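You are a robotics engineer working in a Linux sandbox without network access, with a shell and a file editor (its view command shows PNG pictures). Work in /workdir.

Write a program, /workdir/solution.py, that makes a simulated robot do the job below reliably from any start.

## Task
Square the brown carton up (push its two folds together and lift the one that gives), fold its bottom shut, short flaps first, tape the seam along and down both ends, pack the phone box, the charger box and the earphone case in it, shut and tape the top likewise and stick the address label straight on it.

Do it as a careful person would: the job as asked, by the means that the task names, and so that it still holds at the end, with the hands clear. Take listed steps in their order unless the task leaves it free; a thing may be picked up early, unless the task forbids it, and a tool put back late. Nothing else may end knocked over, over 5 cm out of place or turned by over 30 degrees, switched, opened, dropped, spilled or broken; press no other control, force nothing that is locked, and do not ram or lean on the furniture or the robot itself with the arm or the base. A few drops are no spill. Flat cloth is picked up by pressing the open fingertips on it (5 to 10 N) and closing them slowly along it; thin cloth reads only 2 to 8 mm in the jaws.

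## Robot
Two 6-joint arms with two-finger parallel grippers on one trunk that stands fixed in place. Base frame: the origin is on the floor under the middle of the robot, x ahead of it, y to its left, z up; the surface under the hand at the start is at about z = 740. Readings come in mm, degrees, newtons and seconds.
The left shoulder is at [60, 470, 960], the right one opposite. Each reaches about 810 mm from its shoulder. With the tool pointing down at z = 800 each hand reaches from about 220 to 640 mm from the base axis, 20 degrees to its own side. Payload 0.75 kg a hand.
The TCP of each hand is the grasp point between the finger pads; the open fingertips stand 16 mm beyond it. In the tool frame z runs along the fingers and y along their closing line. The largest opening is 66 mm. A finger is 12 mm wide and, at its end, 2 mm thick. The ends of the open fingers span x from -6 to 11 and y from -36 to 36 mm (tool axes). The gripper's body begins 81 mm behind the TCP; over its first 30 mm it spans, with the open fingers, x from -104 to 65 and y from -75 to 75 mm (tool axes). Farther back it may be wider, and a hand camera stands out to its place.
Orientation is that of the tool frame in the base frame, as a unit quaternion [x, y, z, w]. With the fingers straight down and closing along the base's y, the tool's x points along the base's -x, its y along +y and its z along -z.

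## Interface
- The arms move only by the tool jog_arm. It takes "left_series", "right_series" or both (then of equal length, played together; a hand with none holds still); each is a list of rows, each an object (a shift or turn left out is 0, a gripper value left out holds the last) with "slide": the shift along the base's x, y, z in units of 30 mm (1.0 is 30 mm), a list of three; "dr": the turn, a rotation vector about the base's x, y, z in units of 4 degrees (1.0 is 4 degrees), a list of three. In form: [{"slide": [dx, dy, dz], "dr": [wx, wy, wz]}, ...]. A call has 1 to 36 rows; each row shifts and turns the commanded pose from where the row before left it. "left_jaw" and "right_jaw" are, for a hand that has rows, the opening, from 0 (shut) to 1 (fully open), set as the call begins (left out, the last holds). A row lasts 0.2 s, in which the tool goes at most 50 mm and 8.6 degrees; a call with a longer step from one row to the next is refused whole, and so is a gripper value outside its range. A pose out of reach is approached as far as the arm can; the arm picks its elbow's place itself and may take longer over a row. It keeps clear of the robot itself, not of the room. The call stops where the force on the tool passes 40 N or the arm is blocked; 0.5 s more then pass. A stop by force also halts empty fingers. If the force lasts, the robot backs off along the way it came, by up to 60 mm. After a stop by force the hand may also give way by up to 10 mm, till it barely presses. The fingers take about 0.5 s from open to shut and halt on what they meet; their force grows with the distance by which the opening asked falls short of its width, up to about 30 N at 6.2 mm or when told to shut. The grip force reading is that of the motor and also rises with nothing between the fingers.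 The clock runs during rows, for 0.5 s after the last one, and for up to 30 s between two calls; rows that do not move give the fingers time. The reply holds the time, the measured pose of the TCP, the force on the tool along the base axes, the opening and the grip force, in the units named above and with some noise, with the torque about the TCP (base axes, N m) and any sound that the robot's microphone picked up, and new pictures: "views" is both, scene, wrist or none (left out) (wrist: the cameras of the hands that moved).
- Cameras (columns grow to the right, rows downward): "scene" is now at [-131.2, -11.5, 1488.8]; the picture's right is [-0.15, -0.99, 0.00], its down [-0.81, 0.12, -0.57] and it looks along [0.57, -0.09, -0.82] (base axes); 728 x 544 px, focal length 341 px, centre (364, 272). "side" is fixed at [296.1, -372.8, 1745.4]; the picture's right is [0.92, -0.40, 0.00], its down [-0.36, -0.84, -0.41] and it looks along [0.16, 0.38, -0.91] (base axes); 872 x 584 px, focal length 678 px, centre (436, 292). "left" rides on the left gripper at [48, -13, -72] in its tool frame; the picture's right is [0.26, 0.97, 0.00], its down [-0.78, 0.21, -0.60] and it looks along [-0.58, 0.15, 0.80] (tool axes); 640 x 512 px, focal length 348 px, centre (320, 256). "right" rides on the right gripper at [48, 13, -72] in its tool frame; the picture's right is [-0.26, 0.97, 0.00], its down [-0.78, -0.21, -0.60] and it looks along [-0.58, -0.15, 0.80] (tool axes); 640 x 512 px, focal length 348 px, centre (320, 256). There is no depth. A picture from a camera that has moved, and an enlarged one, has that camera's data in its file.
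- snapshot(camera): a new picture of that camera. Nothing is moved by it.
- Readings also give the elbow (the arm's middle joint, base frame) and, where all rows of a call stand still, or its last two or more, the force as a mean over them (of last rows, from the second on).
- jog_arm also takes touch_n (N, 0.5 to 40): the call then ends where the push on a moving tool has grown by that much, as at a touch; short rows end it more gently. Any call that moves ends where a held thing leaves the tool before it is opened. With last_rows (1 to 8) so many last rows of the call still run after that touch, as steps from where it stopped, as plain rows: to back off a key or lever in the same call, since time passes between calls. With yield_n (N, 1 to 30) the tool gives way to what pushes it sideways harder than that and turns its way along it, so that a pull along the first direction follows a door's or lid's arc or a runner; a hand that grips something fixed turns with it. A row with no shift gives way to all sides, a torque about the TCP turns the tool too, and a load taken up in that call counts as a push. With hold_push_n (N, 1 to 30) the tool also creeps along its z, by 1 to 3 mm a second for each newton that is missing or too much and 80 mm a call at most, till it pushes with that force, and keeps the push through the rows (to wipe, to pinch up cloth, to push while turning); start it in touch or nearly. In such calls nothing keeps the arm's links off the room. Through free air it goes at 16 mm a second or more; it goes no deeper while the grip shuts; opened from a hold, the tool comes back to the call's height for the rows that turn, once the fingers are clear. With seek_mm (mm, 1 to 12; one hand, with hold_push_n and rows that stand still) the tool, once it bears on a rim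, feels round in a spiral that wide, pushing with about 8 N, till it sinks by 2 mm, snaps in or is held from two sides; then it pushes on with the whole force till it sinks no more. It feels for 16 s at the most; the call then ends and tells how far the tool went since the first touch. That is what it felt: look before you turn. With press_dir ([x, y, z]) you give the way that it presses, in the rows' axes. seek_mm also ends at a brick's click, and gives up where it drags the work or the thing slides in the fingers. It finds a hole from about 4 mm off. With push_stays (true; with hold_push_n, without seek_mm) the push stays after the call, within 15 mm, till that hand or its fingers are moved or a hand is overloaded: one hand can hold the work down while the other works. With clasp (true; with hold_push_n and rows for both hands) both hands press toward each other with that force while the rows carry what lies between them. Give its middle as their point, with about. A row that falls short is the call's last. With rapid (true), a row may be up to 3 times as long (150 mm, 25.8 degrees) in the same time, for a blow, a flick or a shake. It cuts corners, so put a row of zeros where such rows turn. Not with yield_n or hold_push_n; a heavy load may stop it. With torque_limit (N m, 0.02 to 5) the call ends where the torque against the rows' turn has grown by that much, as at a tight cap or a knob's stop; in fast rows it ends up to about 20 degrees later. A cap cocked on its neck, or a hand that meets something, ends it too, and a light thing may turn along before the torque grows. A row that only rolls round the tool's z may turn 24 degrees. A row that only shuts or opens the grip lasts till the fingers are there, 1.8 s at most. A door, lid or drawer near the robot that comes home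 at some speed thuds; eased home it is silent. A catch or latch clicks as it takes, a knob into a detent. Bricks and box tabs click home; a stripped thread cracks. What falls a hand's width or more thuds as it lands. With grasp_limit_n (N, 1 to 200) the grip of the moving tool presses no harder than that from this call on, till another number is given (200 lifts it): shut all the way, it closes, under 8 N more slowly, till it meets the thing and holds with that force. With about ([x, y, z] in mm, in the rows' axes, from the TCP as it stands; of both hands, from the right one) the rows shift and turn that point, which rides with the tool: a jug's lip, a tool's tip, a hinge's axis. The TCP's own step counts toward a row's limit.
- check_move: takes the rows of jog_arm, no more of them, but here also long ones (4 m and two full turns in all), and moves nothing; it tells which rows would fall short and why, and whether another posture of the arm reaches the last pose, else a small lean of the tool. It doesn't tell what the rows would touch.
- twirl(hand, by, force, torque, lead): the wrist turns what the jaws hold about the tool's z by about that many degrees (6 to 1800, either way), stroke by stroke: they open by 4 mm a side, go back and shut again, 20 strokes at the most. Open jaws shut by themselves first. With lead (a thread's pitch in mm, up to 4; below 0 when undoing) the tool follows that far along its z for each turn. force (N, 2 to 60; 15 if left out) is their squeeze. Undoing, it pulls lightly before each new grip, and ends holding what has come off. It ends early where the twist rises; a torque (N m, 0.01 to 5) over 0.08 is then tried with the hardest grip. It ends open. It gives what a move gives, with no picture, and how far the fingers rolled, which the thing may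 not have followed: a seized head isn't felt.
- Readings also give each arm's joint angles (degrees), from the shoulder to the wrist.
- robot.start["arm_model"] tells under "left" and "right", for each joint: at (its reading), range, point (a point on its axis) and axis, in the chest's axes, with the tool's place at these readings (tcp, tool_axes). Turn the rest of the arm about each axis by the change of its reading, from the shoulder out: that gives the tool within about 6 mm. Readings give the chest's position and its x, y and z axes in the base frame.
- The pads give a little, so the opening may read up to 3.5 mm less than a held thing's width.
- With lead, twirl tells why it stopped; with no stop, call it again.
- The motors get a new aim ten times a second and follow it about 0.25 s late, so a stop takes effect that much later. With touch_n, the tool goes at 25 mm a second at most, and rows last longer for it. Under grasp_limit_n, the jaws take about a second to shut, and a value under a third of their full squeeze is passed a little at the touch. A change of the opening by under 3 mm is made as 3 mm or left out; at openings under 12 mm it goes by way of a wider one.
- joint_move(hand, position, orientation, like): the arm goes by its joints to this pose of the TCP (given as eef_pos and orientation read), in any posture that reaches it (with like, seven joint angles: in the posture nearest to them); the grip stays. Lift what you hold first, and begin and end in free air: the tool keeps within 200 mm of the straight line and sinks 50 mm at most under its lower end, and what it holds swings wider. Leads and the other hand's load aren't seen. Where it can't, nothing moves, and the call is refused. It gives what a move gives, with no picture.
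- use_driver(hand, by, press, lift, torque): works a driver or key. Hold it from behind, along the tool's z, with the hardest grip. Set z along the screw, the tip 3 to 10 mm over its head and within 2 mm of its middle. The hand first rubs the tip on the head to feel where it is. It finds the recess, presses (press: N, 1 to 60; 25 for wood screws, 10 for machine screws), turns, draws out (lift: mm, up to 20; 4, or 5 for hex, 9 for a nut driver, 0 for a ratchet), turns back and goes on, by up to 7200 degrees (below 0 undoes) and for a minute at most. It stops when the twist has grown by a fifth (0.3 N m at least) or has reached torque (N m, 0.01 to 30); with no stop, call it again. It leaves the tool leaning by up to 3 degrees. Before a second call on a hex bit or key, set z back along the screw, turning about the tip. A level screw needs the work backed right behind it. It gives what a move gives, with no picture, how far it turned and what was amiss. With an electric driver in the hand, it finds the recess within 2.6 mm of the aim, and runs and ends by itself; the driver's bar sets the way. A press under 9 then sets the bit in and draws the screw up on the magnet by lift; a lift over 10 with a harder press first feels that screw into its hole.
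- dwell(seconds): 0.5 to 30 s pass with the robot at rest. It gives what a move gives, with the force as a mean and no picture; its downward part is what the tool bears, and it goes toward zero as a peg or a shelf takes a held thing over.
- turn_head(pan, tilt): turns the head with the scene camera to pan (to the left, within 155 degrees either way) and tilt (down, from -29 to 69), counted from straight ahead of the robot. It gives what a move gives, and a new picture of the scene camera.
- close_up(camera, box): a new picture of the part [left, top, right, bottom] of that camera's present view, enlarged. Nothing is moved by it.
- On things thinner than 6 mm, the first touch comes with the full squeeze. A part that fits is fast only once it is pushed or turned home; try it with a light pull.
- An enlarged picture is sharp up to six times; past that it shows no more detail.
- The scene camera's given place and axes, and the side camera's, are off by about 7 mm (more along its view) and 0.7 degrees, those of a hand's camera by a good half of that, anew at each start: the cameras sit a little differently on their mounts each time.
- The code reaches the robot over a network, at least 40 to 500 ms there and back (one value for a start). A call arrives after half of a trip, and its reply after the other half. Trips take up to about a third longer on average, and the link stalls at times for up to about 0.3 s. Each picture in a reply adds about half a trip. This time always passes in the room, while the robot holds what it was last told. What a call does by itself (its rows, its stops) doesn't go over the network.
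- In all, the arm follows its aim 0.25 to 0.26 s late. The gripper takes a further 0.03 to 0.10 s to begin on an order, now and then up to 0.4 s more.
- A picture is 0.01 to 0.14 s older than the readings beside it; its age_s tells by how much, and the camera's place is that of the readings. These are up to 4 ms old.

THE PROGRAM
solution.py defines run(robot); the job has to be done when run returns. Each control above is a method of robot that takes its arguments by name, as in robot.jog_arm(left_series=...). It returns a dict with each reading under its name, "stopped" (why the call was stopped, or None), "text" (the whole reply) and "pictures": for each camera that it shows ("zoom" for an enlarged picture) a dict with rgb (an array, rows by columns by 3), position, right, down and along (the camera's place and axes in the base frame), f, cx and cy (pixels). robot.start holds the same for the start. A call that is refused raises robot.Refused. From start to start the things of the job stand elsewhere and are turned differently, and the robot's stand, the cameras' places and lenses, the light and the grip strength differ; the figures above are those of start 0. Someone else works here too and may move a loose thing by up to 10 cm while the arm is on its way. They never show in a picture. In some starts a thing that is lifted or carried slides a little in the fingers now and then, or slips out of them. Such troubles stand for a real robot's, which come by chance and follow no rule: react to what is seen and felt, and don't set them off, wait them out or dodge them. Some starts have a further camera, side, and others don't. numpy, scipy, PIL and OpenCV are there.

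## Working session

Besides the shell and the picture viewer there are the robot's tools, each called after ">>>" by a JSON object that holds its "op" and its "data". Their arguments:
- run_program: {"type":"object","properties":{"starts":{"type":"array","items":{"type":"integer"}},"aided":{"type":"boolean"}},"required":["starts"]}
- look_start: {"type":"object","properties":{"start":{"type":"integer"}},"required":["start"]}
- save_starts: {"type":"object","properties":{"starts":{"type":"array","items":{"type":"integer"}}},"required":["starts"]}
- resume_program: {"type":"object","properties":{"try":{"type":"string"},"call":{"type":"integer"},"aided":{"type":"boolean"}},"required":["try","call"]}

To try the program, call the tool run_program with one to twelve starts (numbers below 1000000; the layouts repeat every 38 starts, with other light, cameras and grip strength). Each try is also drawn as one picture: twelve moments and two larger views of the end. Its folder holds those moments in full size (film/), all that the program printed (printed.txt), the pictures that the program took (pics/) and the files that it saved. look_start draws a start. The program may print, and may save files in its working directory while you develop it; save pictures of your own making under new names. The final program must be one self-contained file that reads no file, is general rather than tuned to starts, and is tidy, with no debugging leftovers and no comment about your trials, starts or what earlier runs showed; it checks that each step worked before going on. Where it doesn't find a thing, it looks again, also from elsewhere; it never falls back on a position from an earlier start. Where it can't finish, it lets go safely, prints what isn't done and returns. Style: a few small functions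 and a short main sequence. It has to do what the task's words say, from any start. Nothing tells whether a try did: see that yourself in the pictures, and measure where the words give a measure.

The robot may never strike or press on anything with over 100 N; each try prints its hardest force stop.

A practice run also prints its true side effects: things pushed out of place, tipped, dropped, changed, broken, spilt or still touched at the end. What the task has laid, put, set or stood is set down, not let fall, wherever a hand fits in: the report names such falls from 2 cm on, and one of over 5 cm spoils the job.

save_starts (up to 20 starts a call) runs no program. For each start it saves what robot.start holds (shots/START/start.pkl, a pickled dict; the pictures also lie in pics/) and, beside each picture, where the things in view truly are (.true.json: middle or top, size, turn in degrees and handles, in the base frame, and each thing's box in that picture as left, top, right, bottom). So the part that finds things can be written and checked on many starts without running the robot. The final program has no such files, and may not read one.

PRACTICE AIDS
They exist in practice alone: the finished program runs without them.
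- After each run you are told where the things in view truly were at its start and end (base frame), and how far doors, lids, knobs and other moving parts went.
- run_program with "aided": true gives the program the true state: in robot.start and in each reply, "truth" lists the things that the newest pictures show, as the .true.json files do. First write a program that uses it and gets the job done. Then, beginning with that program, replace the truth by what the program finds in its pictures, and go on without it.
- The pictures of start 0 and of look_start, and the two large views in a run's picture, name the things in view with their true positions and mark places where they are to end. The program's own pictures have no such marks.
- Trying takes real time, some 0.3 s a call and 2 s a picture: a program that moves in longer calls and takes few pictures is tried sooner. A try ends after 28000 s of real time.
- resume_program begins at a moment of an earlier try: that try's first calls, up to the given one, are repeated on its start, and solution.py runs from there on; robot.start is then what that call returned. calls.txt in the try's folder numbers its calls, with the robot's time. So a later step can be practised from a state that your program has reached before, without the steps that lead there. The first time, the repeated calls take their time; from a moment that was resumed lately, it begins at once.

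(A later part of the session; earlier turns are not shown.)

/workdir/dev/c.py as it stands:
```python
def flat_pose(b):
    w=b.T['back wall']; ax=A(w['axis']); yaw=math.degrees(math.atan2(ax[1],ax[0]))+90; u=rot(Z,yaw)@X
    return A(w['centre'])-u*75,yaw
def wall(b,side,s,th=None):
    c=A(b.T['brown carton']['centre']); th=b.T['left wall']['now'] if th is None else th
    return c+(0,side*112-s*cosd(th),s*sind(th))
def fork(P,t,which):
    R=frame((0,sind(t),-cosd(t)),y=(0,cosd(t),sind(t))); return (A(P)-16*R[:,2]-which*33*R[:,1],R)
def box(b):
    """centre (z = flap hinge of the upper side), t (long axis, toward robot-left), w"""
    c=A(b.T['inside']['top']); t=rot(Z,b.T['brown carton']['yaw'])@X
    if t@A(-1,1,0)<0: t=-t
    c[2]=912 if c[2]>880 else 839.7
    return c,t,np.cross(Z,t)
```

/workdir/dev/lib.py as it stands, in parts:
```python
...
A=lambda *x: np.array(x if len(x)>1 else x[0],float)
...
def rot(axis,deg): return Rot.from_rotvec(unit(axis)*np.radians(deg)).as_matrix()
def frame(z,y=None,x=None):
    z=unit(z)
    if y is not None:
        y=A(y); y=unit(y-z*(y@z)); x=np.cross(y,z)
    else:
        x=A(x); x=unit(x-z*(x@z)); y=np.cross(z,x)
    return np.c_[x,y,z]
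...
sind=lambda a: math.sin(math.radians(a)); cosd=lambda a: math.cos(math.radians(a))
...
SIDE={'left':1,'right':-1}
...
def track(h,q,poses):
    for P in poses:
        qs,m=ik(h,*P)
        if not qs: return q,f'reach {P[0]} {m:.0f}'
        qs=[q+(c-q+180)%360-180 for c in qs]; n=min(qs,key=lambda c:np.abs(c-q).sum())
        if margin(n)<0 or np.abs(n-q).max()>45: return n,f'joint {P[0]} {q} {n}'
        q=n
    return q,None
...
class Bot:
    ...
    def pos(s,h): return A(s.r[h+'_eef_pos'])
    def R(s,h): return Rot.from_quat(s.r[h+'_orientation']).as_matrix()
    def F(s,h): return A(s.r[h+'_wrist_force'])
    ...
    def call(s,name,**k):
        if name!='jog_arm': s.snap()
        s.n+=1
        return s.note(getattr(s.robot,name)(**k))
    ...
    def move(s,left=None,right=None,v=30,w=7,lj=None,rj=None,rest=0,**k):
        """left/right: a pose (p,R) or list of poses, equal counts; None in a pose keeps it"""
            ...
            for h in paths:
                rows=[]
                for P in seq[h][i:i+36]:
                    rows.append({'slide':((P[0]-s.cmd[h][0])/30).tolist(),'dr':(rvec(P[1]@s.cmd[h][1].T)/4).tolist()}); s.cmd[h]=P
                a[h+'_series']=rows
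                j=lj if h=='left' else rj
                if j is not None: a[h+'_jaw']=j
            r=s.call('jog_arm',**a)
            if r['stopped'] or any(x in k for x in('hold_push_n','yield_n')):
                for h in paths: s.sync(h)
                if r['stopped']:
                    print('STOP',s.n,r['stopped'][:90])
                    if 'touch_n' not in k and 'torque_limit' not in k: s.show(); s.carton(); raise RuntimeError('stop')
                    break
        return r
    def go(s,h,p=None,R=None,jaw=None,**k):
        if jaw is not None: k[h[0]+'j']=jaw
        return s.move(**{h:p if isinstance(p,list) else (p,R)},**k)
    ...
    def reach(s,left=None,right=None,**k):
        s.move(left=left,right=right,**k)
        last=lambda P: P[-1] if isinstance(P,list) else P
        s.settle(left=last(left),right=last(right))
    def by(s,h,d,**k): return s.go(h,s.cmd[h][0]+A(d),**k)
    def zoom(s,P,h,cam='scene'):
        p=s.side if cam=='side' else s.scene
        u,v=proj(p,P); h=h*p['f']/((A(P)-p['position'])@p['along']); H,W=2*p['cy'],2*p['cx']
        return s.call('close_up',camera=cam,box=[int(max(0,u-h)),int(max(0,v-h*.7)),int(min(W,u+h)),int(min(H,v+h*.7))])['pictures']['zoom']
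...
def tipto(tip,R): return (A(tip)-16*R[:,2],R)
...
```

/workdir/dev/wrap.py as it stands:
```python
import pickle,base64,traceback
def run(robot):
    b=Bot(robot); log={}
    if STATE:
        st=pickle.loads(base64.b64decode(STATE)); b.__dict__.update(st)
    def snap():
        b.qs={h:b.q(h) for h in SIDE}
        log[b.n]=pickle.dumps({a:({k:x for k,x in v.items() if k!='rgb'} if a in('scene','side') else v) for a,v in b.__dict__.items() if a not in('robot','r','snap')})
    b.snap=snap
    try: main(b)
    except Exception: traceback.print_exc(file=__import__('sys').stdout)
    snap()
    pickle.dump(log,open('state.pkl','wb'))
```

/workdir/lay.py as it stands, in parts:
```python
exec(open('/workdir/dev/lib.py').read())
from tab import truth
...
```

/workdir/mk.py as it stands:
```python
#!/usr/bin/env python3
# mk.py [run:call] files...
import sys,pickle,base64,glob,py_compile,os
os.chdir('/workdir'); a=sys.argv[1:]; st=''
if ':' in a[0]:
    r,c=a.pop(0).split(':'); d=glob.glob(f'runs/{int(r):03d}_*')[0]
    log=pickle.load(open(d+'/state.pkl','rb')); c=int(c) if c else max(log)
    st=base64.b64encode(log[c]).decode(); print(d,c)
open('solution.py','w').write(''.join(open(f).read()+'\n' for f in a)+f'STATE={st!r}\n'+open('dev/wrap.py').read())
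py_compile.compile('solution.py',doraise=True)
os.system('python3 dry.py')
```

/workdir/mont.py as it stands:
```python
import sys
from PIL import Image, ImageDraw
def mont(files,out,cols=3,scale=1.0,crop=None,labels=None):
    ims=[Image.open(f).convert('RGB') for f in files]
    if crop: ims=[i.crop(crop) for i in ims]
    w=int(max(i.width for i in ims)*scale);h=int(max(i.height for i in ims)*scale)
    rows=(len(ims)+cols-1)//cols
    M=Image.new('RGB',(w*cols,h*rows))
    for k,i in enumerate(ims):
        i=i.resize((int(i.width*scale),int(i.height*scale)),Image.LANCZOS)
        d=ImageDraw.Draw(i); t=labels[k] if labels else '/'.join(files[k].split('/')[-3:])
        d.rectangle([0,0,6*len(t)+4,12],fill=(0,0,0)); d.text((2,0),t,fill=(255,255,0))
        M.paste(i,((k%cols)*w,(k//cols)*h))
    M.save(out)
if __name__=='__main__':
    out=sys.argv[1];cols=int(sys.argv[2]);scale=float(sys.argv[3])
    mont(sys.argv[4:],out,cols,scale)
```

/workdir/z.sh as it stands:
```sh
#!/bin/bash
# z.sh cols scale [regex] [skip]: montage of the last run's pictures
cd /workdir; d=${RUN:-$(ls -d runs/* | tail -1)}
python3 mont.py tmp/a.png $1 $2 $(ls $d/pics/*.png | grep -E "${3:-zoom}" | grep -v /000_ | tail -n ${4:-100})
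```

```bash
cd /workdir
python3 - <<'E'
s=open('dev/lib.py').read()
s=s.replace("if not qs: return q,f'reach","if not qs or m<4: return q,f'reach")
s=s.replace("            if r['stopped'] or any(","            tail=[l for l in r['text'].split('\\n') if ':' not in l[:22] or l.startswith(('sound','note','heard'))]\n            if any(tail) and not r['stopped']: print('TEXT',s.n,*tail)\n            if r['stopped'] or any(")
open('dev/lib.py','w').write(s)
E
cat > dev/e16.py <<'E'
def main(b):
    V=A(420,-130,900)
    c,t,w=box(b); c[2]=908
    def Q(h,a,o=0,r=60,lean=48,roll=False):
        n=SIDE[h]*t; z=-n*sind(lean)-Z*cosd(lean); R=frame(z,x=X) if roll else frame(z,x=-Z)
        return tipto(c+n*110+(Z*cosd(a)-n*sind(a))*r+(Z*sind(a)+n*cosd(a))*(6+o),R)
    f=lambda tag:print(b.n,tag,[b.T[h+' bottom flap']['now'] for h in SIDE],b.T['left wall']['now'],b.T['inside']['top'],*[f"{b.F(h)}{b.pos(h)-b.cmd[h][0]}" for h in SIDE])
    def sweep(L,**k): b.move(**{h:[Q(h,a,r=r,**k) for a,r in L] for h in SIDE},v=15)
    b.move(left=[Q('left',0,50,60),Q('left',0,50,60),Q('left',0,20)],right=[((430,-330,1060),None),Q('right',0,50,110),Q('right',0,20)],lj=1,rj=1)
    sweep([(a,60-a/7) for a in range(0,126,5)]); f('125'); b.zoom(V,250)
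    for dw in (0,1,2):
        for i in range(dw): b.call('dwell',seconds=30)
        f('held'); sweep([(a,45) for a in (110,90,70,50,30)]); f('rel')
        if dw<2: sweep([(a,60-a/7) for a in range(50,126,15)])
    b.move(**{h:Q(h,40,10,45,lean=30,roll=True) for h in SIDE},lj=0,rj=0); f('rolled')
    sweep([(a,42) for a in range(60,151,10)],lean=25,roll=True); f('150'); b.zoom(V,250)
    sweep([(a,42) for a in range(150,39,-20)],lean=30,roll=True); f('rel'); b.zoom(V,250)
E
./mk.py 30:50 dev/lib.py dev/c.py dev/e16.py
```

```text
UNREACH 64 right joint [ 418.8 -197.7  888.5] [  27.5   18.6  102.5   29.3   51.8 -169.7] [  25.3   18.4  104.7   36.7   50.8 -177.2] line [177]
dry done
runs/030_start25 50
```

```bash
cd /workdir && sed -i 's/frame(z,x=X) if roll/frame(z,x=-X) if roll/' dev/e16.py && ./mk.py 30:50 dev/lib.py dev/c.py dev/e16.py
```

```text
dry done
runs/030_start25 50
```

>>> {"op": "resume_program", "data": {"try": "030_start25", "call": 50, "aided": true}}

```text
start 25: the program ran to its end; ended at 118 s after 2 calls; force stops 1, the hardest at 40 N; side effects: post carton left is still touched; post carton right bottom is still touched; post carton front bottom is still touched; picture: runs/037_start25/film.png
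truly, at the start (base frame, mm): brown carton middle [430.0, -145.0, 742.0], turned -90.0 degrees; phone box middle [320.0, 80.0, 757.0], turned -88.0 degrees; brown carton inside top [388.0, -145.0, 818.0], turned -90.0 degrees; charger box middle [396.0, 152.0, 757.0], turned 4.0 degrees; earphone case middle [604.0, -40.0, 752.0], turned -114.0 degrees; address label middle [585.0, 80.0, 815.0], turned -90.0 degrees; brown carton back wall middle [430.0, -295.0, 751.0], turned to 178.0 degrees (shut 90.0, open 0.0); brown carton back top flap middle [516.0, -295.0, 751.0], turned to 0.0 degrees (shut 90.0, open 0.0); brown carton back bottom flap middle [344.0, -295.0, 751.0], turned to 0.0 degrees (shut 90.0, open 0.0); brown carton front top flap middle [516.0, -145.0, 742.0], turned to 0.0 degrees (shut 90.0, open 0.0); brown carton left wall middle [430.0, -110.0, 748.0], turned to 2.0 degrees (shut 90.0, open 0.0); brown carton left top flap middle [512.0, -110.0, 748.0], turned to 0.0 degrees (shut 90.0, open 0.0); brown carton front bottom flap middle [344.0, -145.0, 742.0], turned to 0.0 degrees (shut 90.0, open 0.0); brown carton left bottom flap middle [348.0, -110.0, 748.0], turned to 0.0 degrees (shut 90.0, open 0.0); blue tape gun middle [464.0, -543.0, 769.0], turned 5.0 degrees; yellow test lead middle [325.0, 336.0, 743.0]
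truly, at the end (base frame, mm): brown carton middle [336.0, -93.0, 863.0], turned -47.0 degrees; phone box middle [306.0, 128.0, 757.0], turned -88.0 degrees; brown carton inside top [393.0, -41.0, 906.0], turned -47.0 degrees; charger box middle [396.0, 152.0, 757.0], turned 4.0 degrees; earphone case middle [604.0, -40.0, 752.0], turned -114.0 degrees; address label middle [585.0, 80.0, 815.0], turned -90.0 degrees; brown carton right bottom flap middle [487.0, -181.0, 945.0], turned to 15.8 degrees (shut 90.0, open 0.0); brown carton left bottom flap middle [336.0, -26.0, 946.0], turned to 1.5 degrees (shut 90.0, open 0.0); brown carton back bottom flap middle [492.0, -117.0, 949.0], turned to -13.7 degrees (shut 90.0, open 0.0); brown carton left wall middle [337.0, -25.0, 864.0], turned to 34.8 degrees (shut 90.0, open 0.0); brown carton front bottom flap middle [335.0, -94.0, 950.0], turned to -2.8 degrees (shut 90.0, open 0.0); brown carton right wall middle [485.0, -190.0, 864.0], turned to 34.8 degrees (shut 90.0, open 0.0); brown carton back wall middle [486.0, -123.0, 864.0], turned to 145.2 degrees (shut 90.0, open 0.0); brown carton left top flap middle [337.0, -24.0, 781.0], turned to -0.2 degrees (shut 90.0, open 0.0); brown carton front top flap middle [332.0, -96.0, 777.0], turned to -9.3 degrees (shut 90.0, open 0.0); brown carton back top flap middle [485.0, -123.0, 778.0], turned to 2.1 degrees (shut 90.0, open 0.0)
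truly, parts that move: brown carton back wall turns from 90 (shut) to 0 (open) degrees: 178 at the start, 92.5 to 178 on the way, 145.2 at the end; brown carton back top flap turns from 90 (shut) to 0 (open) degrees: 0 at the start, 0 to 2.1 on the way, 2.1 at the end; brown carton back bottom flap turns from 90 (shut) to 0 (open) degrees: 0 at the start, -13.7 to 0 on the way, -13.7 at the end; brown carton front top flap turns from 90 (shut) to 0 (open) degrees: 0 at the start, -9.4 to 1.4 on the way, -9.3 at the end; brown carton left wall turns from 90 (shut) to 0 (open) degrees: 2 at the start, 2 to 87.5 on the way, 34.8 at the end; brown carton left top flap turns from 90 (shut) to 0 (open) degrees: 0 at the start, -0.2 to 0 on the way, -0.2 at the end; brown carton front bottom flap turns from 90 (shut) to 0 (open) degrees: 0 at the start, -2.8 to 0.1 on the way, -2.8 at the end; brown carton left bottom flap turns from 90 (shut) to 0 (open) degrees: 0 at the start, 0 to 1.5 on the way, 1.5 at the end
TEXT 51 left joints allow a turn about the tool's z of: [90.0, -250.0] right joints allow a turn about the tool's z of: [280.0, -70.0]
STOP 52 stopped in row 23 (right hand): the force on the tool passed its limit at 40 N (the readin
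[52]  L [424.4 -18.8 922. ] e[0. 0. 0.] F[-1.9  3.1  0. ] w65.8 R [ 440.2 -187.1  972.3] e[0. 0. 0.] F[-2.2 -1.4  2.4] w66.1 
[52]  ctn [336.0, -92.0, 863.0] -47.0 90 in [393.0, -41.0, 906.0] kbf=-14 ktf=2 kw=145 fbf=-3 ftf=-9 lbf=2 lw=35 rbf=16 rw=35
Traceback (most recent call last):
  File "solution.py", line 189, in run
    try: main(b)
         ~~~~^^^
  File "solution.py", line 170, in main
    sweep([(a,60-a/7) for a in range(0,126,5)]); f('125'); b.zoom(V,250)
    ~~~~~^^^^^^^^^^^^^^^^^^^^^^^^^^^^^^^^^^^^^^
  File "solution.py", line 168, in sweep
    def sweep(L,**k): b.move(**{h:[Q(h,a,r=r,**k) for a,r in L] for h in SIDE},v=15)
                      ~~~~~~^^^^^^^^^^^^^^^^^^^^^^^^^^^^^^^^^^^^^^^^^^^^^^^^^^^^^^^^
  File "solution.py", line 109, in move
    if 'touch_n' not in k and 'torque_limit' not in k: s.show(); s.carton(); raise RuntimeError('stop')
                                                                             ^^^^^^^^^^^^^^^^^^^^^^^^^^
RuntimeError: stop
```

```bash
cd /workdir && ./z.sh 3 0.55 zoom 3
```

```text
ls: cannot access 'runs/037_start25/pics/*.png': No such file or directory
Traceback (most recent call last):
  File "/workdir/mont.py", line 17, in <module>
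    mont(sys.argv[4:],out,cols,scale)
    ~~~~^^^^^^^^^^^^^^^^^^^^^^^^^^^^^
  File "/workdir/mont.py", line 6, in mont
    w=int(max(i.width for i in ims)*scale);h=int(max(i.height for i in ims)*scale)
          ~~~^^^^^^^^^^^^^^^^^^^^^^
ValueError: max() iterable argument is empty
```

View /workdir/tmp/a.png

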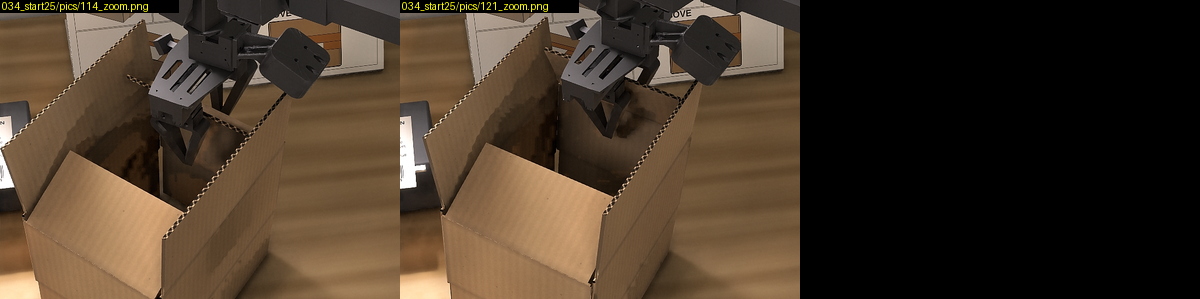

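```bash
cd /workdir && cat > z.sh <<'E'
#!/bin/bash
# z.sh cols scale [regex] [lastN]: montage of the last run's pictures
cd /workdir; d=${RUN:-$(ls -d runs/* | tail -1)}; rm -f tmp/a.png
f=$(ls $d/pics/*.png 2>/dev/null | grep -E "${3:-zoom}" | grep -v /000_ | tail -n ${4:-100})
[ -z "$f" ] && f=$(ls $d/film/*.png | tail -n 3)
python3 mont.py tmp/a.png $1 $2 $f
E
cat > dev/e16.py <<'E'
def main(b):
    V=A(420,-130,900)
    c,t,w=box(b); c[2]=908
    def Q(h,a,o=0,r=60,lean=48,roll=False):
        n=SIDE[h]*t; z=-n*sind(lean)-Z*cosd(lean); R=frame(z,x=-X) if roll else frame(z,x=-Z)
        return tipto(c+n*110+(Z*cosd(a)-n*sind(a))*r+(Z*sind(a)+n*cosd(a))*(6+o),R)
    f=lambda tag:print(b.n,tag,[b.T[h+' bottom flap']['now'] for h in SIDE],b.T['left wall']['now'],b.T['inside']['top'],b.T['inside']['yaw'],*[f"{b.F(h)}{b.pos(h)-b.cmd[h][0]}" for h in SIDE])
    def sweep(L,**k): b.move(**{h:[Q(h,a,r=r,**k) for a,r in L] for h in SIDE},v=15)
    f('pre'); print(b.R('left'),b.R('right'))
    for a in range(0,41,8): sweep([(a,60-a/7)]); f(a); b.zoom(V,220,'side')
E
./mk.py 37:51 dev/lib.py dev/c.py dev/e16.py
```

```text
dry done
runs/037_start25 51
```

>>> {"op": "resume_program", "data": {"try": "037_start25", "call": 51, "aided": true}}

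```text
start 25: the program ran to its end; ended at 123 s after 12 calls; force stops 0; side effects: post carton left bottom is still touched; post carton back bottom is still touched; post carton right bottom is still touched; post carton front bottom is still touched; picture: runs/038_start25/film.png
truly, at the start (base frame, mm): brown carton middle [430.0, -145.0, 742.0], turned -90.0 degrees; phone box middle [320.0, 80.0, 757.0], turned -88.0 degrees; brown carton inside top [388.0, -145.0, 818.0], turned -90.0 degrees; charger box middle [396.0, 152.0, 757.0], turned 4.0 degrees; earphone case middle [604.0, -40.0, 752.0], turned -114.0 degrees; address label middle [585.0, 80.0, 815.0], turned -90.0 degrees; brown carton back wall middle [430.0, -295.0, 751.0], turned to 178.0 degrees (shut 90.0, open 0.0); brown carton back top flap middle [516.0, -295.0, 751.0], turned to 0.0 degrees (shut 90.0, open 0.0); brown carton back bottom flap middle [344.0, -295.0, 751.0], turned to 0.0 degrees (shut 90.0, open 0.0); brown carton front top flap middle [516.0, -145.0, 742.0], turned to 0.0 degrees (shut 90.0, open 0.0); brown carton left wall middle [430.0, -110.0, 748.0], turned to 2.0 degrees (shut 90.0, open 0.0); brown carton left top flap middle [512.0, -110.0, 748.0], turned to 0.0 degrees (shut 90.0, open 0.0); brown carton front bottom flap middle [344.0, -145.0, 742.0], turned to 0.0 degrees (shut 90.0, open 0.0); brown carton left bottom flap middle [348.0, -110.0, 748.0], turned to 0.0 degrees (shut 90.0, open 0.0); blue tape gun middle [464.0, -543.0, 769.0], turned 5.0 degrees; yellow test lead middle [325.0, 336.0, 743.0]
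truly, at the end (base frame, mm): brown carton middle [340.0, -109.0, 864.0], turned -60.0 degrees; phone box middle [306.0, 128.0, 757.0], turned -88.0 degrees; brown carton inside top [406.0, -71.0, 906.0], turned -60.0 degrees; charger box middle [396.0, 152.0, 757.0], turned 4.0 degrees; earphone case middle [604.0, -40.0, 752.0], turned -114.0 degrees; address label middle [585.0, 80.0, 815.0], turned -90.0 degrees; brown carton right bottom flap middle [472.0, -199.0, 945.0], turned to 15.1 degrees (shut 90.0, open 0.0); brown carton left bottom flap middle [361.0, -22.0, 946.0], turned to 9.4 degrees (shut 90.0, open 0.0); brown carton left wall middle [361.0, -15.0, 864.0], turned to 56.7 degrees (shut 90.0, open 0.0); brown carton right wall middle [472.0, -209.0, 864.0], turned to 56.7 degrees (shut 90.0, open 0.0); brown carton front bottom flap middle [338.0, -111.0, 950.0], turned to -3.1 degrees (shut 90.0, open 0.0); brown carton back bottom flap middle [501.0, -111.0, 949.0], turned to -14.5 degrees (shut 90.0, open 0.0); brown carton back wall middle [493.0, -115.0, 864.0], turned to 123.3 degrees (shut 90.0, open 0.0); brown carton left top flap middle [361.0, -15.0, 782.0], turned to -0.2 degrees (shut 90.0, open 0.0); brown carton right top flap middle [471.0, -209.0, 782.0], turned to -0.0 degrees (shut 90.0, open 0.0); brown carton front top flap middle [340.0, -109.0, 778.0], turned to 0.5 degrees (shut 90.0, open 0.0)
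truly, parts that move: brown carton back wall turns from 90 (shut) to 0 (open) degrees: 178 at the start, 92.5 to 178 on the way, 123.3 at the end; brown carton back top flap turns from 90 (shut) to 0 (open) degrees: 0 at the start, 0 to 0.7 on the way, 0.6 at the end; brown carton back bottom flap turns from 90 (shut) to 0 (open) degrees: 0 at the start, -14.5 to 0 on the way, -14.5 at the end; brown carton front top flap turns from 90 (shut) to 0 (open) degrees: 0 at the start, 0 to 1.4 on the way, 0.5 at the end; brown carton left wall turns from 90 (shut) to 0 (open) degrees: 2 at the start, 2 to 87.5 on the way, 56.7 at the end; brown carton left top flap turns from 90 (shut) to 0 (open) degrees: 0 at the start, -0.2 to 0 on the way, -0.2 at the end; brown carton front bottom flap turns from 90 (shut) to 0 (open) degrees: 0 at the start, -3.1 to 0.1 on the way, -3.1 at the end; brown carton left bottom flap turns from 90 (shut) to 0 (open) degrees: 0 at the start, 0 to 9.4 on the way, 9.4 at the end
51 pre [0.0, -0.0] 87.5 [414.0, -106.0, 906.0] -87.0 [-7.1  5.6 -1.6][-0.9  3.2 -2.2] [ 0.7 -0.2  4. ][1.1 0.5 7.2]
[[-0.   1.   0. ]
 [ 0.7  0.  -0.7]
 [-0.7 -0.  -0.7]] [[ 0.  -1.  -0.1]
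 [-0.7 -0.1  0.7]
 [-0.7  0.  -0.7]]
TEXT 52 left joints allow a turn about the tool's z of: [100.0, -250.0] right joints allow a turn about the tool's z of: [270.0, -70.0]
52 0 [0.0, 0.5] 87.3 [417.0, -101.0, 906.0] -85.0 [-6.2  7.2 -0.5][-1.   3.  -3.3] [-2.7 -1.4  2.2][-1.5  0.3  4.6]
TEXT 54 left joints allow a turn about the tool's z of: [100.0, -240.0] right joints allow a turn about the tool's z of: [270.0, -70.0]
54 8 [4.3, 4.9] 86.8 [417.0, -101.0, 906.0] -85.0 [-6.9  8.4 -0.1][ 2.9  5.9 -3.2] [-2.8 -2.8  2.2][ 0.  -2.9  3.4]
TEXT 56 left joints allow a turn about the tool's z of: [100.0, -240.0] right joints allow a turn about the tool's z of: [270.0, -70.0]
56 16 [8.5, 9.1] 85.8 [417.0, -100.0, 906.0] -85.0 [-6.6  9.6  0.5][ 6.2  8.7 -3.6] [-5.3 -4.6  2. ][ 1.9 -7.4  1.6]
TEXT 58 left joints allow a turn about the tool's z of: [100.0, -240.0] right joints allow a turn about the tool's z of: [270.0, -70.0]
58 24 [5.9, 9.2] 67.2 [406.0, -80.0, 906.0] -63.0 [-8.4  9.9  0.2][ 4.1  6.3 -3.9] [-5.1 -5.1  1.5][ 1.8 -7.6  2.4]
TEXT 60 left joints allow a turn about the tool's z of: [100.0, -240.0] right joints allow a turn about the tool's z of: [270.0, -70.0]
60 32 [7.5, 11.8] 61.8 [405.0, -75.0, 906.0] -61.0 [-8.2 11.8  1.5][ 4.5  7.4 -1.7] [-4.1 -6.1  2.4][  5.4 -11.2   1.9]
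TEXT 62 left joints allow a turn about the tool's z of: [100.0, -240.0] right joints allow a turn about the tool's z of: [270.0, -70.0]
62 40 [9.4, 15.0] 56.8 [406.0, -71.0, 906.0] -60.0 [-9.2 12.1  1.4][ 3.3  7.7 -3.3] [-2.4 -6.5  4.1][  8.8 -14.8   3.1]
```

```bash
cd /workdir && ./z.sh 3 0.55 zoom 6
```

```text
(no output)
```

View /workdir/tmp/a.png

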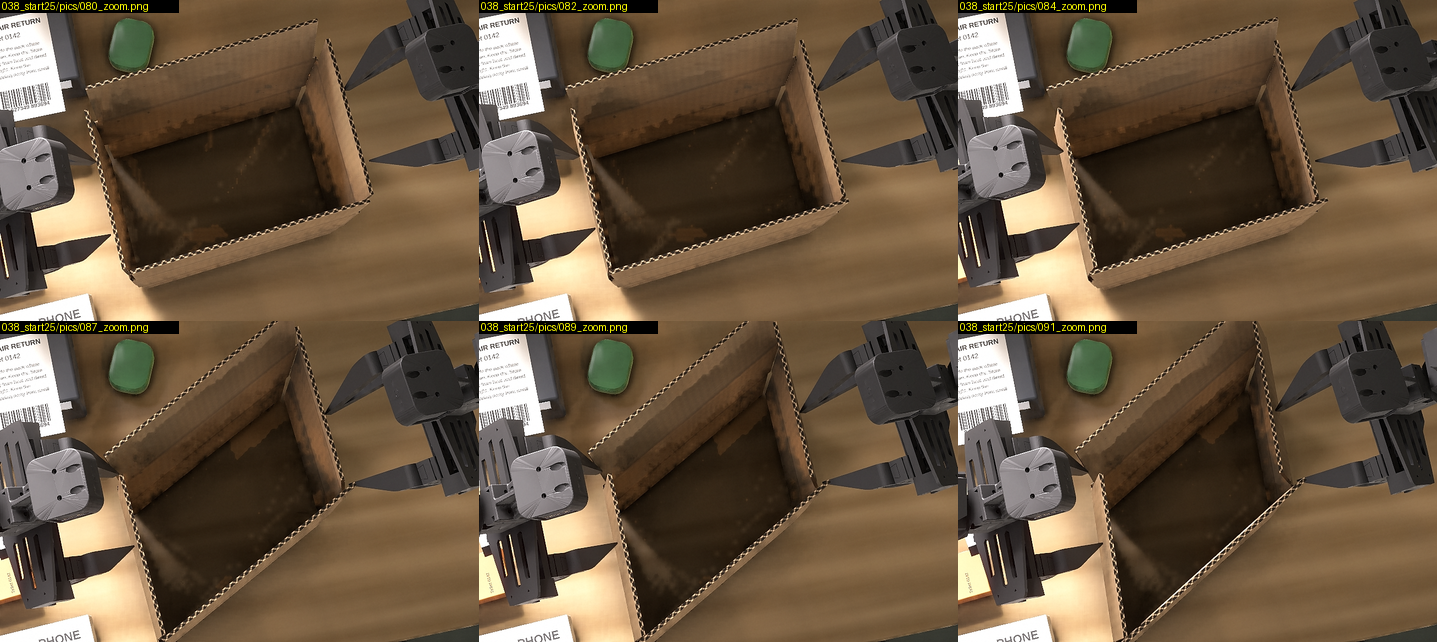

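```bash
cd /workdir && sed -i "s/if ':' not in l\[:22\] or l.startswith(('sound','note','heard'))\]/if (':' not in l[:22] or l.startswith(('sound','note','heard'))) and 'joints allow' not in l]/" dev/lib.py && cat > dev/e16.py <<'E'
def main(b):
    V=A(420,-130,900)
    c,t,w=box(b); c[2]=908
    def Q(h,a,o=0,r=60,lean=48,roll=False,err=0):
        n=SIDE[h]*t; z=-n*sind(lean)-Z*cosd(lean); R=frame(z,x=-X) if roll else frame(z,x=Z)
        return tipto(c+n*110+(Z*cosd(a)-n*sind(a))*r+(Z*sind(a)+n*cosd(a))*(6+o)+X*SIDE[h]*err,rot(Z,-err)@R)
    f=lambda tag:print(b.n,tag,[b.T[h+' bottom flap']['now'] for h in SIDE],b.T['left wall']['now'],b.T['inside']['top'],b.T['inside']['yaw'],*[f"{b.F(h)}{b.pos(h)-b.cmd[h][0]}" for h in SIDE])
    def sweep(L,**k): b.move(**{h:[Q(h,a,r=r,**k) for a,r in L] for h in SIDE},v=15)
    b.move(left=[Q('left',0,50,60),Q('left',0,50,60),Q('left',0,20)],right=[((430,-330,1060),None),Q('right',0,50,110),Q('right',0,20)],lj=1,rj=1)
    for a in (8,16,24,32,50): sweep([(a,60-a/7)],err=6); f(a)
    sweep([(a,60-a/7) for a in range(55,126,5)]); f('125'); b.zoom(V,250)
    for dw in (0,1,2):
        for i in range(dw): b.call('dwell',seconds=30)
        f('held'); sweep([(a,45) for a in (110,90,70,50,30)]); f('rel')
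        if dw<2: sweep([(a,60-a/7) for a in range(50,126,15)])
    b.move(**{h:Q(h,40,10,45,lean=30,roll=True) for h in SIDE},lj=0,rj=0); f('rolled')
    sweep([(a,42) for a in range(60,151,10)],lean=25,roll=True); f('150'); b.zoom(V,250)
    sweep([(a,42) for a in range(150,39,-20)],lean=30,roll=True); f('rel'); b.zoom(V,250)
E
./mk.py 30:50 dev/lib.py dev/c.py dev/e16.py
```

```text
dry done
runs/030_start25 50
```

>>> {"op": "resume_program", "data": {"try": "030_start25", "call": 50, "aided": true}}

```text
start 25: the program ran to its end; ended at 239 s after 21 calls; force stops 0; side effects: post carton right bottom is still touched; post carton front bottom is still touched; picture: runs/039_start25/film.png
truly, at the start (base frame, mm): brown carton middle [430.0, -145.0, 742.0], turned -90.0 degrees; phone box middle [320.0, 80.0, 757.0], turned -88.0 degrees; brown carton inside top [388.0, -145.0, 818.0], turned -90.0 degrees; charger box middle [396.0, 152.0, 757.0], turned 4.0 degrees; earphone case middle [604.0, -40.0, 752.0], turned -114.0 degrees; address label middle [585.0, 80.0, 815.0], turned -90.0 degrees; brown carton back wall middle [430.0, -295.0, 751.0], turned to 178.0 degrees (shut 90.0, open 0.0); brown carton back top flap middle [516.0, -295.0, 751.0], turned to 0.0 degrees (shut 90.0, open 0.0); brown carton back bottom flap middle [344.0, -295.0, 751.0], turned to 0.0 degrees (shut 90.0, open 0.0); brown carton front top flap middle [516.0, -145.0, 742.0], turned to 0.0 degrees (shut 90.0, open 0.0); brown carton left wall middle [430.0, -110.0, 748.0], turned to 2.0 degrees (shut 90.0, open 0.0); brown carton left top flap middle [512.0, -110.0, 748.0], turned to 0.0 degrees (shut 90.0, open 0.0); brown carton front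 bottom flap middle [344.0, -145.0, 742.0], turned to 0.0 degrees (shut 90.0, open 0.0); brown carton left bottom flap middle [348.0, -110.0, 748.0], turned to 0.0 degrees (shut 90.0, open 0.0); blue tape gun middle [464.0, -543.0, 769.0], turned 5.0 degrees; yellow test lead middle [325.0, 336.0, 743.0]
truly, at the end (base frame, mm): brown carton middle [346.0, -111.0, 860.0], turned -28.0 degrees; phone box middle [306.0, 128.0, 757.0], turned -88.0 degrees; brown carton inside top [346.0, -71.0, 937.0], turned -28.0 degrees; charger box middle [396.0, 152.0, 757.0], turned 4.0 degrees; earphone case middle [604.0, -40.0, 752.0], turned -114.0 degrees; address label middle [585.0, 80.0, 815.0], turned -90.0 degrees; brown carton right bottom flap middle [457.0, -170.0, 996.0], turned to 22.7 degrees (shut 90.0, open 0.0); brown carton back wall middle [465.0, -79.0, 950.0], turned to 136.4 degrees (shut 90.0, open 0.0); brown carton right wall middle [500.0, -147.0, 931.0], turned to 43.6 degrees (shut 90.0, open 0.0); brown carton back top flap middle [502.0, -48.0, 878.0], turned to 14.1 degrees (shut 90.0, open 0.0); brown carton left wall middle [311.0, -42.0, 878.0], turned to 43.6 degrees (shut 90.0, open 0.0); brown carton back bottom flap middle [429.0, -108.0, 1021.0], turned to -15.9 degrees (shut 90.0, open 0.0); brown carton front bottom flap middle [306.0, -150.0, 926.0], turned to -1.8 degrees (shut 90.0, open 0.0); brown carton left top flap middle [349.0, -5.0, 815.0], turned to -1.4 degrees (shut 90.0, open 0.0); brown carton left bottom flap middle [273.0, -78.0, 942.0], turned to -1.2 degrees (shut 90.0, open 0.0); brown carton front top flap middle [386.0, -71.0, 795.0], turned to 3.6 degrees (shut 90.0, open 0.0)
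truly, parts that move: brown carton back wall turns from 90 (shut) to 0 (open) degrees: 178 at the start, 92.5 to 178 on the way, 136.4 at the end; brown carton back top flap turns from 90 (shut) to 0 (open) degrees: 0 at the start, 0 to 29.1 on the way, 14.1 at the end; brown carton back bottom flap turns from 90 (shut) to 0 (open) degrees: 0 at the start, -25.6 to 0 on the way, -15.9 at the end; brown carton front top flap turns from 90 (shut) to 0 (open) degrees: 0 at the start, -2.1 to 13.6 on the way, 3.6 at the end; brown carton left wall turns from 90 (shut) to 0 (open) degrees: 2 at the start, 2 to 87.5 on the way, 43.6 at the end; brown carton left top flap turns from 90 (shut) to 0 (open) degrees: 0 at the start, -11.2 to 1.8 on the way, -1.4 at the end; brown carton front bottom flap turns from 90 (shut) to 0 (open) degrees: 0 at the start, -5.9 to 3.8 on the way, -1.8 at the end; brown carton left bottom flap turns from 90 (shut) to 0 (open) degrees: 0 at the start, -1.4 to 6.9 on the way, -1.2 at the end
52 8 [6.9, 7.6] 80.3 [416.0, -93.0, 906.0] -83.0 [-6.9  8.1 -0.5][ 1.8  5.1 -2.3] [ 9.   0.6 -1.4][ 2.8 -3.1 -2.9]
53 16 [5.0, 5.1] 61.0 [420.0, -69.0, 906.0] -65.0 [-8.4  8.  -0.5][ 0.3  3.5 -2. ] [ 3.  -1.  -0.1][ 0.4 -1.6 -0.9]
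54 24 [2.7, 4.1] 56.4 [418.0, -64.0, 906.0] -55.0 [-8.   8.1 -0.3][-0.3  4.1 -2.6] [-5.4 -3.7  1.9][-0.3 -2.8  2.2]
55 32 [2.5, 4.1] 50.6 [426.0, -58.0, 906.0] -48.0 [-8.2  9.2  0. ][ 0.3  4.  -3. ] [-4.3 -3.1  1.9][-0.6 -2.9  2.8]
56 50 [2.4, 2.7] 42.8 [425.0, -55.0, 906.0] -44.0 [-8.6  9.8  1. ][ 0.4  4.3 -3.6] [-5.2 -4.7  6.1][ 3.9 -4.8  6.3]
57 125 [1.5, 9.5] 33.1 [407.0, -48.0, 906.0] -32.0 [ 0.6 -1.4  3.3][0.2 1.  1.8] [-0.8  1.1 21.8][ 4.4  9.8 30.1]
58 held [1.5, 9.5] 33.1 [407.0, -48.0, 906.0] -32.0 [ 0.6 -1.4  3.3][0.2 1.  1.8] [-0.8  1.1 21.8][ 4.4  9.8 30.1]
59 rel [1.4, 3.5] 60.2 [404.0, -80.0, 914.0] -35.0 [ 8.7 -9.5 -3.2][  0.7   1.  -13.8] [ 1.2  0.3 -6.7][-1.6  0.4 -6.8]
61 held [1.4, 4.8] 32.1 [374.0, -54.0, 903.0] -21.0 [-0.5  0.5  0.8][-0.5  1.4 -4. ] [-5.9 -0.3 21.5][-2.4 13.8 26.5]
62 rel [1.4, 1.1] 57.5 [386.0, -87.0, 912.0] -26.0 [ 8.4 -8.9 -3.1][ -0.3  -0.6 -15.2] [ 1.6  0.9 -5.5][-1.3  1.5 -7.9]
65 held [1.4, 3.6] 26.7 [357.0, -64.0, 901.0] -14.0 [0.6 0.2 0. ][-1.1  2.5 -4.5] [-6.4 -0.5 18.5][-5.5 14.6 24.9]
66 rel [1.4, 0.9] 51.7 [381.0, -92.0, 907.0] -25.0 [ 9.8 -9.8 -2.8][  0.5  -0.2 -15.2] [ 1.3  0.3 -5.6][-2.5  1.7 -9.2]
67 rolled [1.5, 18.0] 55.5 [358.0, -81.0, 943.0] -31.0 [-8.3  8.3 -2.3][-1.3  2.6 -4. ] [3.7 1.9 0.6][ 0.3  1.1 -1.3]
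68 150 [-1.4, 32.3] 40.6 [355.0, -75.0, 910.0] -33.0 [10.  -8.1  9. ][10.3  4.1  5.2] [ 0.4 -2.5  7.4][-0.6  0.7  8. ]
70 rel [-1.2, 23.1] 42.4 [345.0, -71.0, 937.0] -28.0 [  9.7 -12.   -2.2][ -1.2  -1.5 -17.1] [ 1.4  1.2 -5.9][-4.3  2.9 -8.7]
```

```bash
cd /workdir
cat > dev/s.py <<'E'
def flaps(b,tag='',end='bottom'):
    T=b.T; print(b.n,tag,'LRFB',[T.get(f'{h} {end} flap',{}).get('now') for h in('left','right','front','back')],'th',T['left wall']['now'],T['inside']['top'],T['inside']['yaw'],T['brown carton']['tilt'],*[f"{h[0]}{b.F(h).round()}{(b.pos(h)-b.cmd[h][0]).round()}" for h in SIDE])
def stand_up(b,goal):
    f=b.T['back bottom flap']; P=A(f['centre'])+(-7,-35,0)
    Rb=lambda be: frame((cosd(be),0,-sind(be)),x=(0,-1,0)); R=Rb(40)
    b.move(right=[(b.cmd['right'][0]*(1,1,0)+(0,0,980),None),(P-R[:,2]*60+(-20,0,60),R)],rj=1)
    b.reach(right=(P-R[:,2]*60+(-20,0,0),R)); b.go('right',P,v=15)
    b.by('right',(8,0,24),jaw=0,v=6,rest=2); flaps(b,'pinch')
    P0=b.cmd['right'][0]; end=A(goal[0]+77,goal[1]-35,957)
    path=[(P0+(end-P0)*a/90+Z*(55*sind(2*a)*(1-a/180)+a/90*20),Rb(40+50*a/90)) for a in range(10,91,10)]
    b.go('right',path,v=20); flaps(b,'hang')
    b.go('right',end-Z*4,v=6); flaps(b,'stood')
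def push_pose(c,n,a,r,lean,across=True,o=0):
    z=-n*sind(lean)-Z*cosd(lean); R=frame(z,x=-Z) if across else frame(z,x=-X)
    return tipto(c+(Z*cosd(a)-n*sind(a))*r+(Z*sind(a)+n*cosd(a))*(6+o),R)
def fold_short(b,h,hinge,n,end='bottom'):
    Q=lambda a,r,lean=45,across=True,o=0:push_pose(hinge,n,a,r,lean,across,o)
    b.go(h,[(Q(0,100,o=60)),Q(0,60,o=55)],jaw=1)
    for a in (0,10,20,40,75): b.go(h,*Q(a,60-a/7),v=10); flaps(b,a,end)
    b.go(h,[Q(75,50),Q(80,48,30,False)],jaw=0,w=8); flaps(b,'rolled',end)
    b.go(h,[Q(a,48,30,False) for a in range(90,141,10)],v=10); flaps(b,'deep',end); b.zoom(hinge,250)
    b.call('dwell',seconds=30)
    b.go(h,[Q(a,48,30,False) for a in (120,100,80,50)],v=20); flaps(b,'rel',end)
E
cat > dev/e17.py <<'E'
def main(b):
    b.move(left=[(None,None),(b.cmd['left'][0]+(0,30,60),None),((330,150,1000),None)],right=[(b.cmd['right'][0]+(0,-20,50),None)]*3); flaps(b,'lying')
    goal=A(420,-110,908); stand_up(b,goal); b.zoom(goal,250)
    f=b.T['back wall']; t=Y; w=-X; c=A(f['centre'])+w*77; c[2]=908
    if 'DRY' in globals(): c=goal
    print(c)
    fold_short(b,'left',c+t*110-w*10,t)
    b.zoom(c,250)
    R=frame(-Z-t,x=-Z); P=c+w*77+t*70+Z*52
    b.go('left',[(P+(0,40,70),R),(P+(0,20,40),R)],jaw=1); b.reach(left=(P,R),v=15); b.by('left',(0,0,0),jaw=0,rest=3); flaps(b,'left holds')
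    b.by('right',(0,0,0),jaw=1,rest=2); b.by('right',(-20,-20,60)); flaps(b,'right off')
    fold_short(b,'right',c-t*110,-t); b.zoom(c,250)
E
./mk.py 22:15 dev/lib.py dev/c.py dev/s.py dev/e17.py
```

```text
dry done
runs/022_start25 15
```

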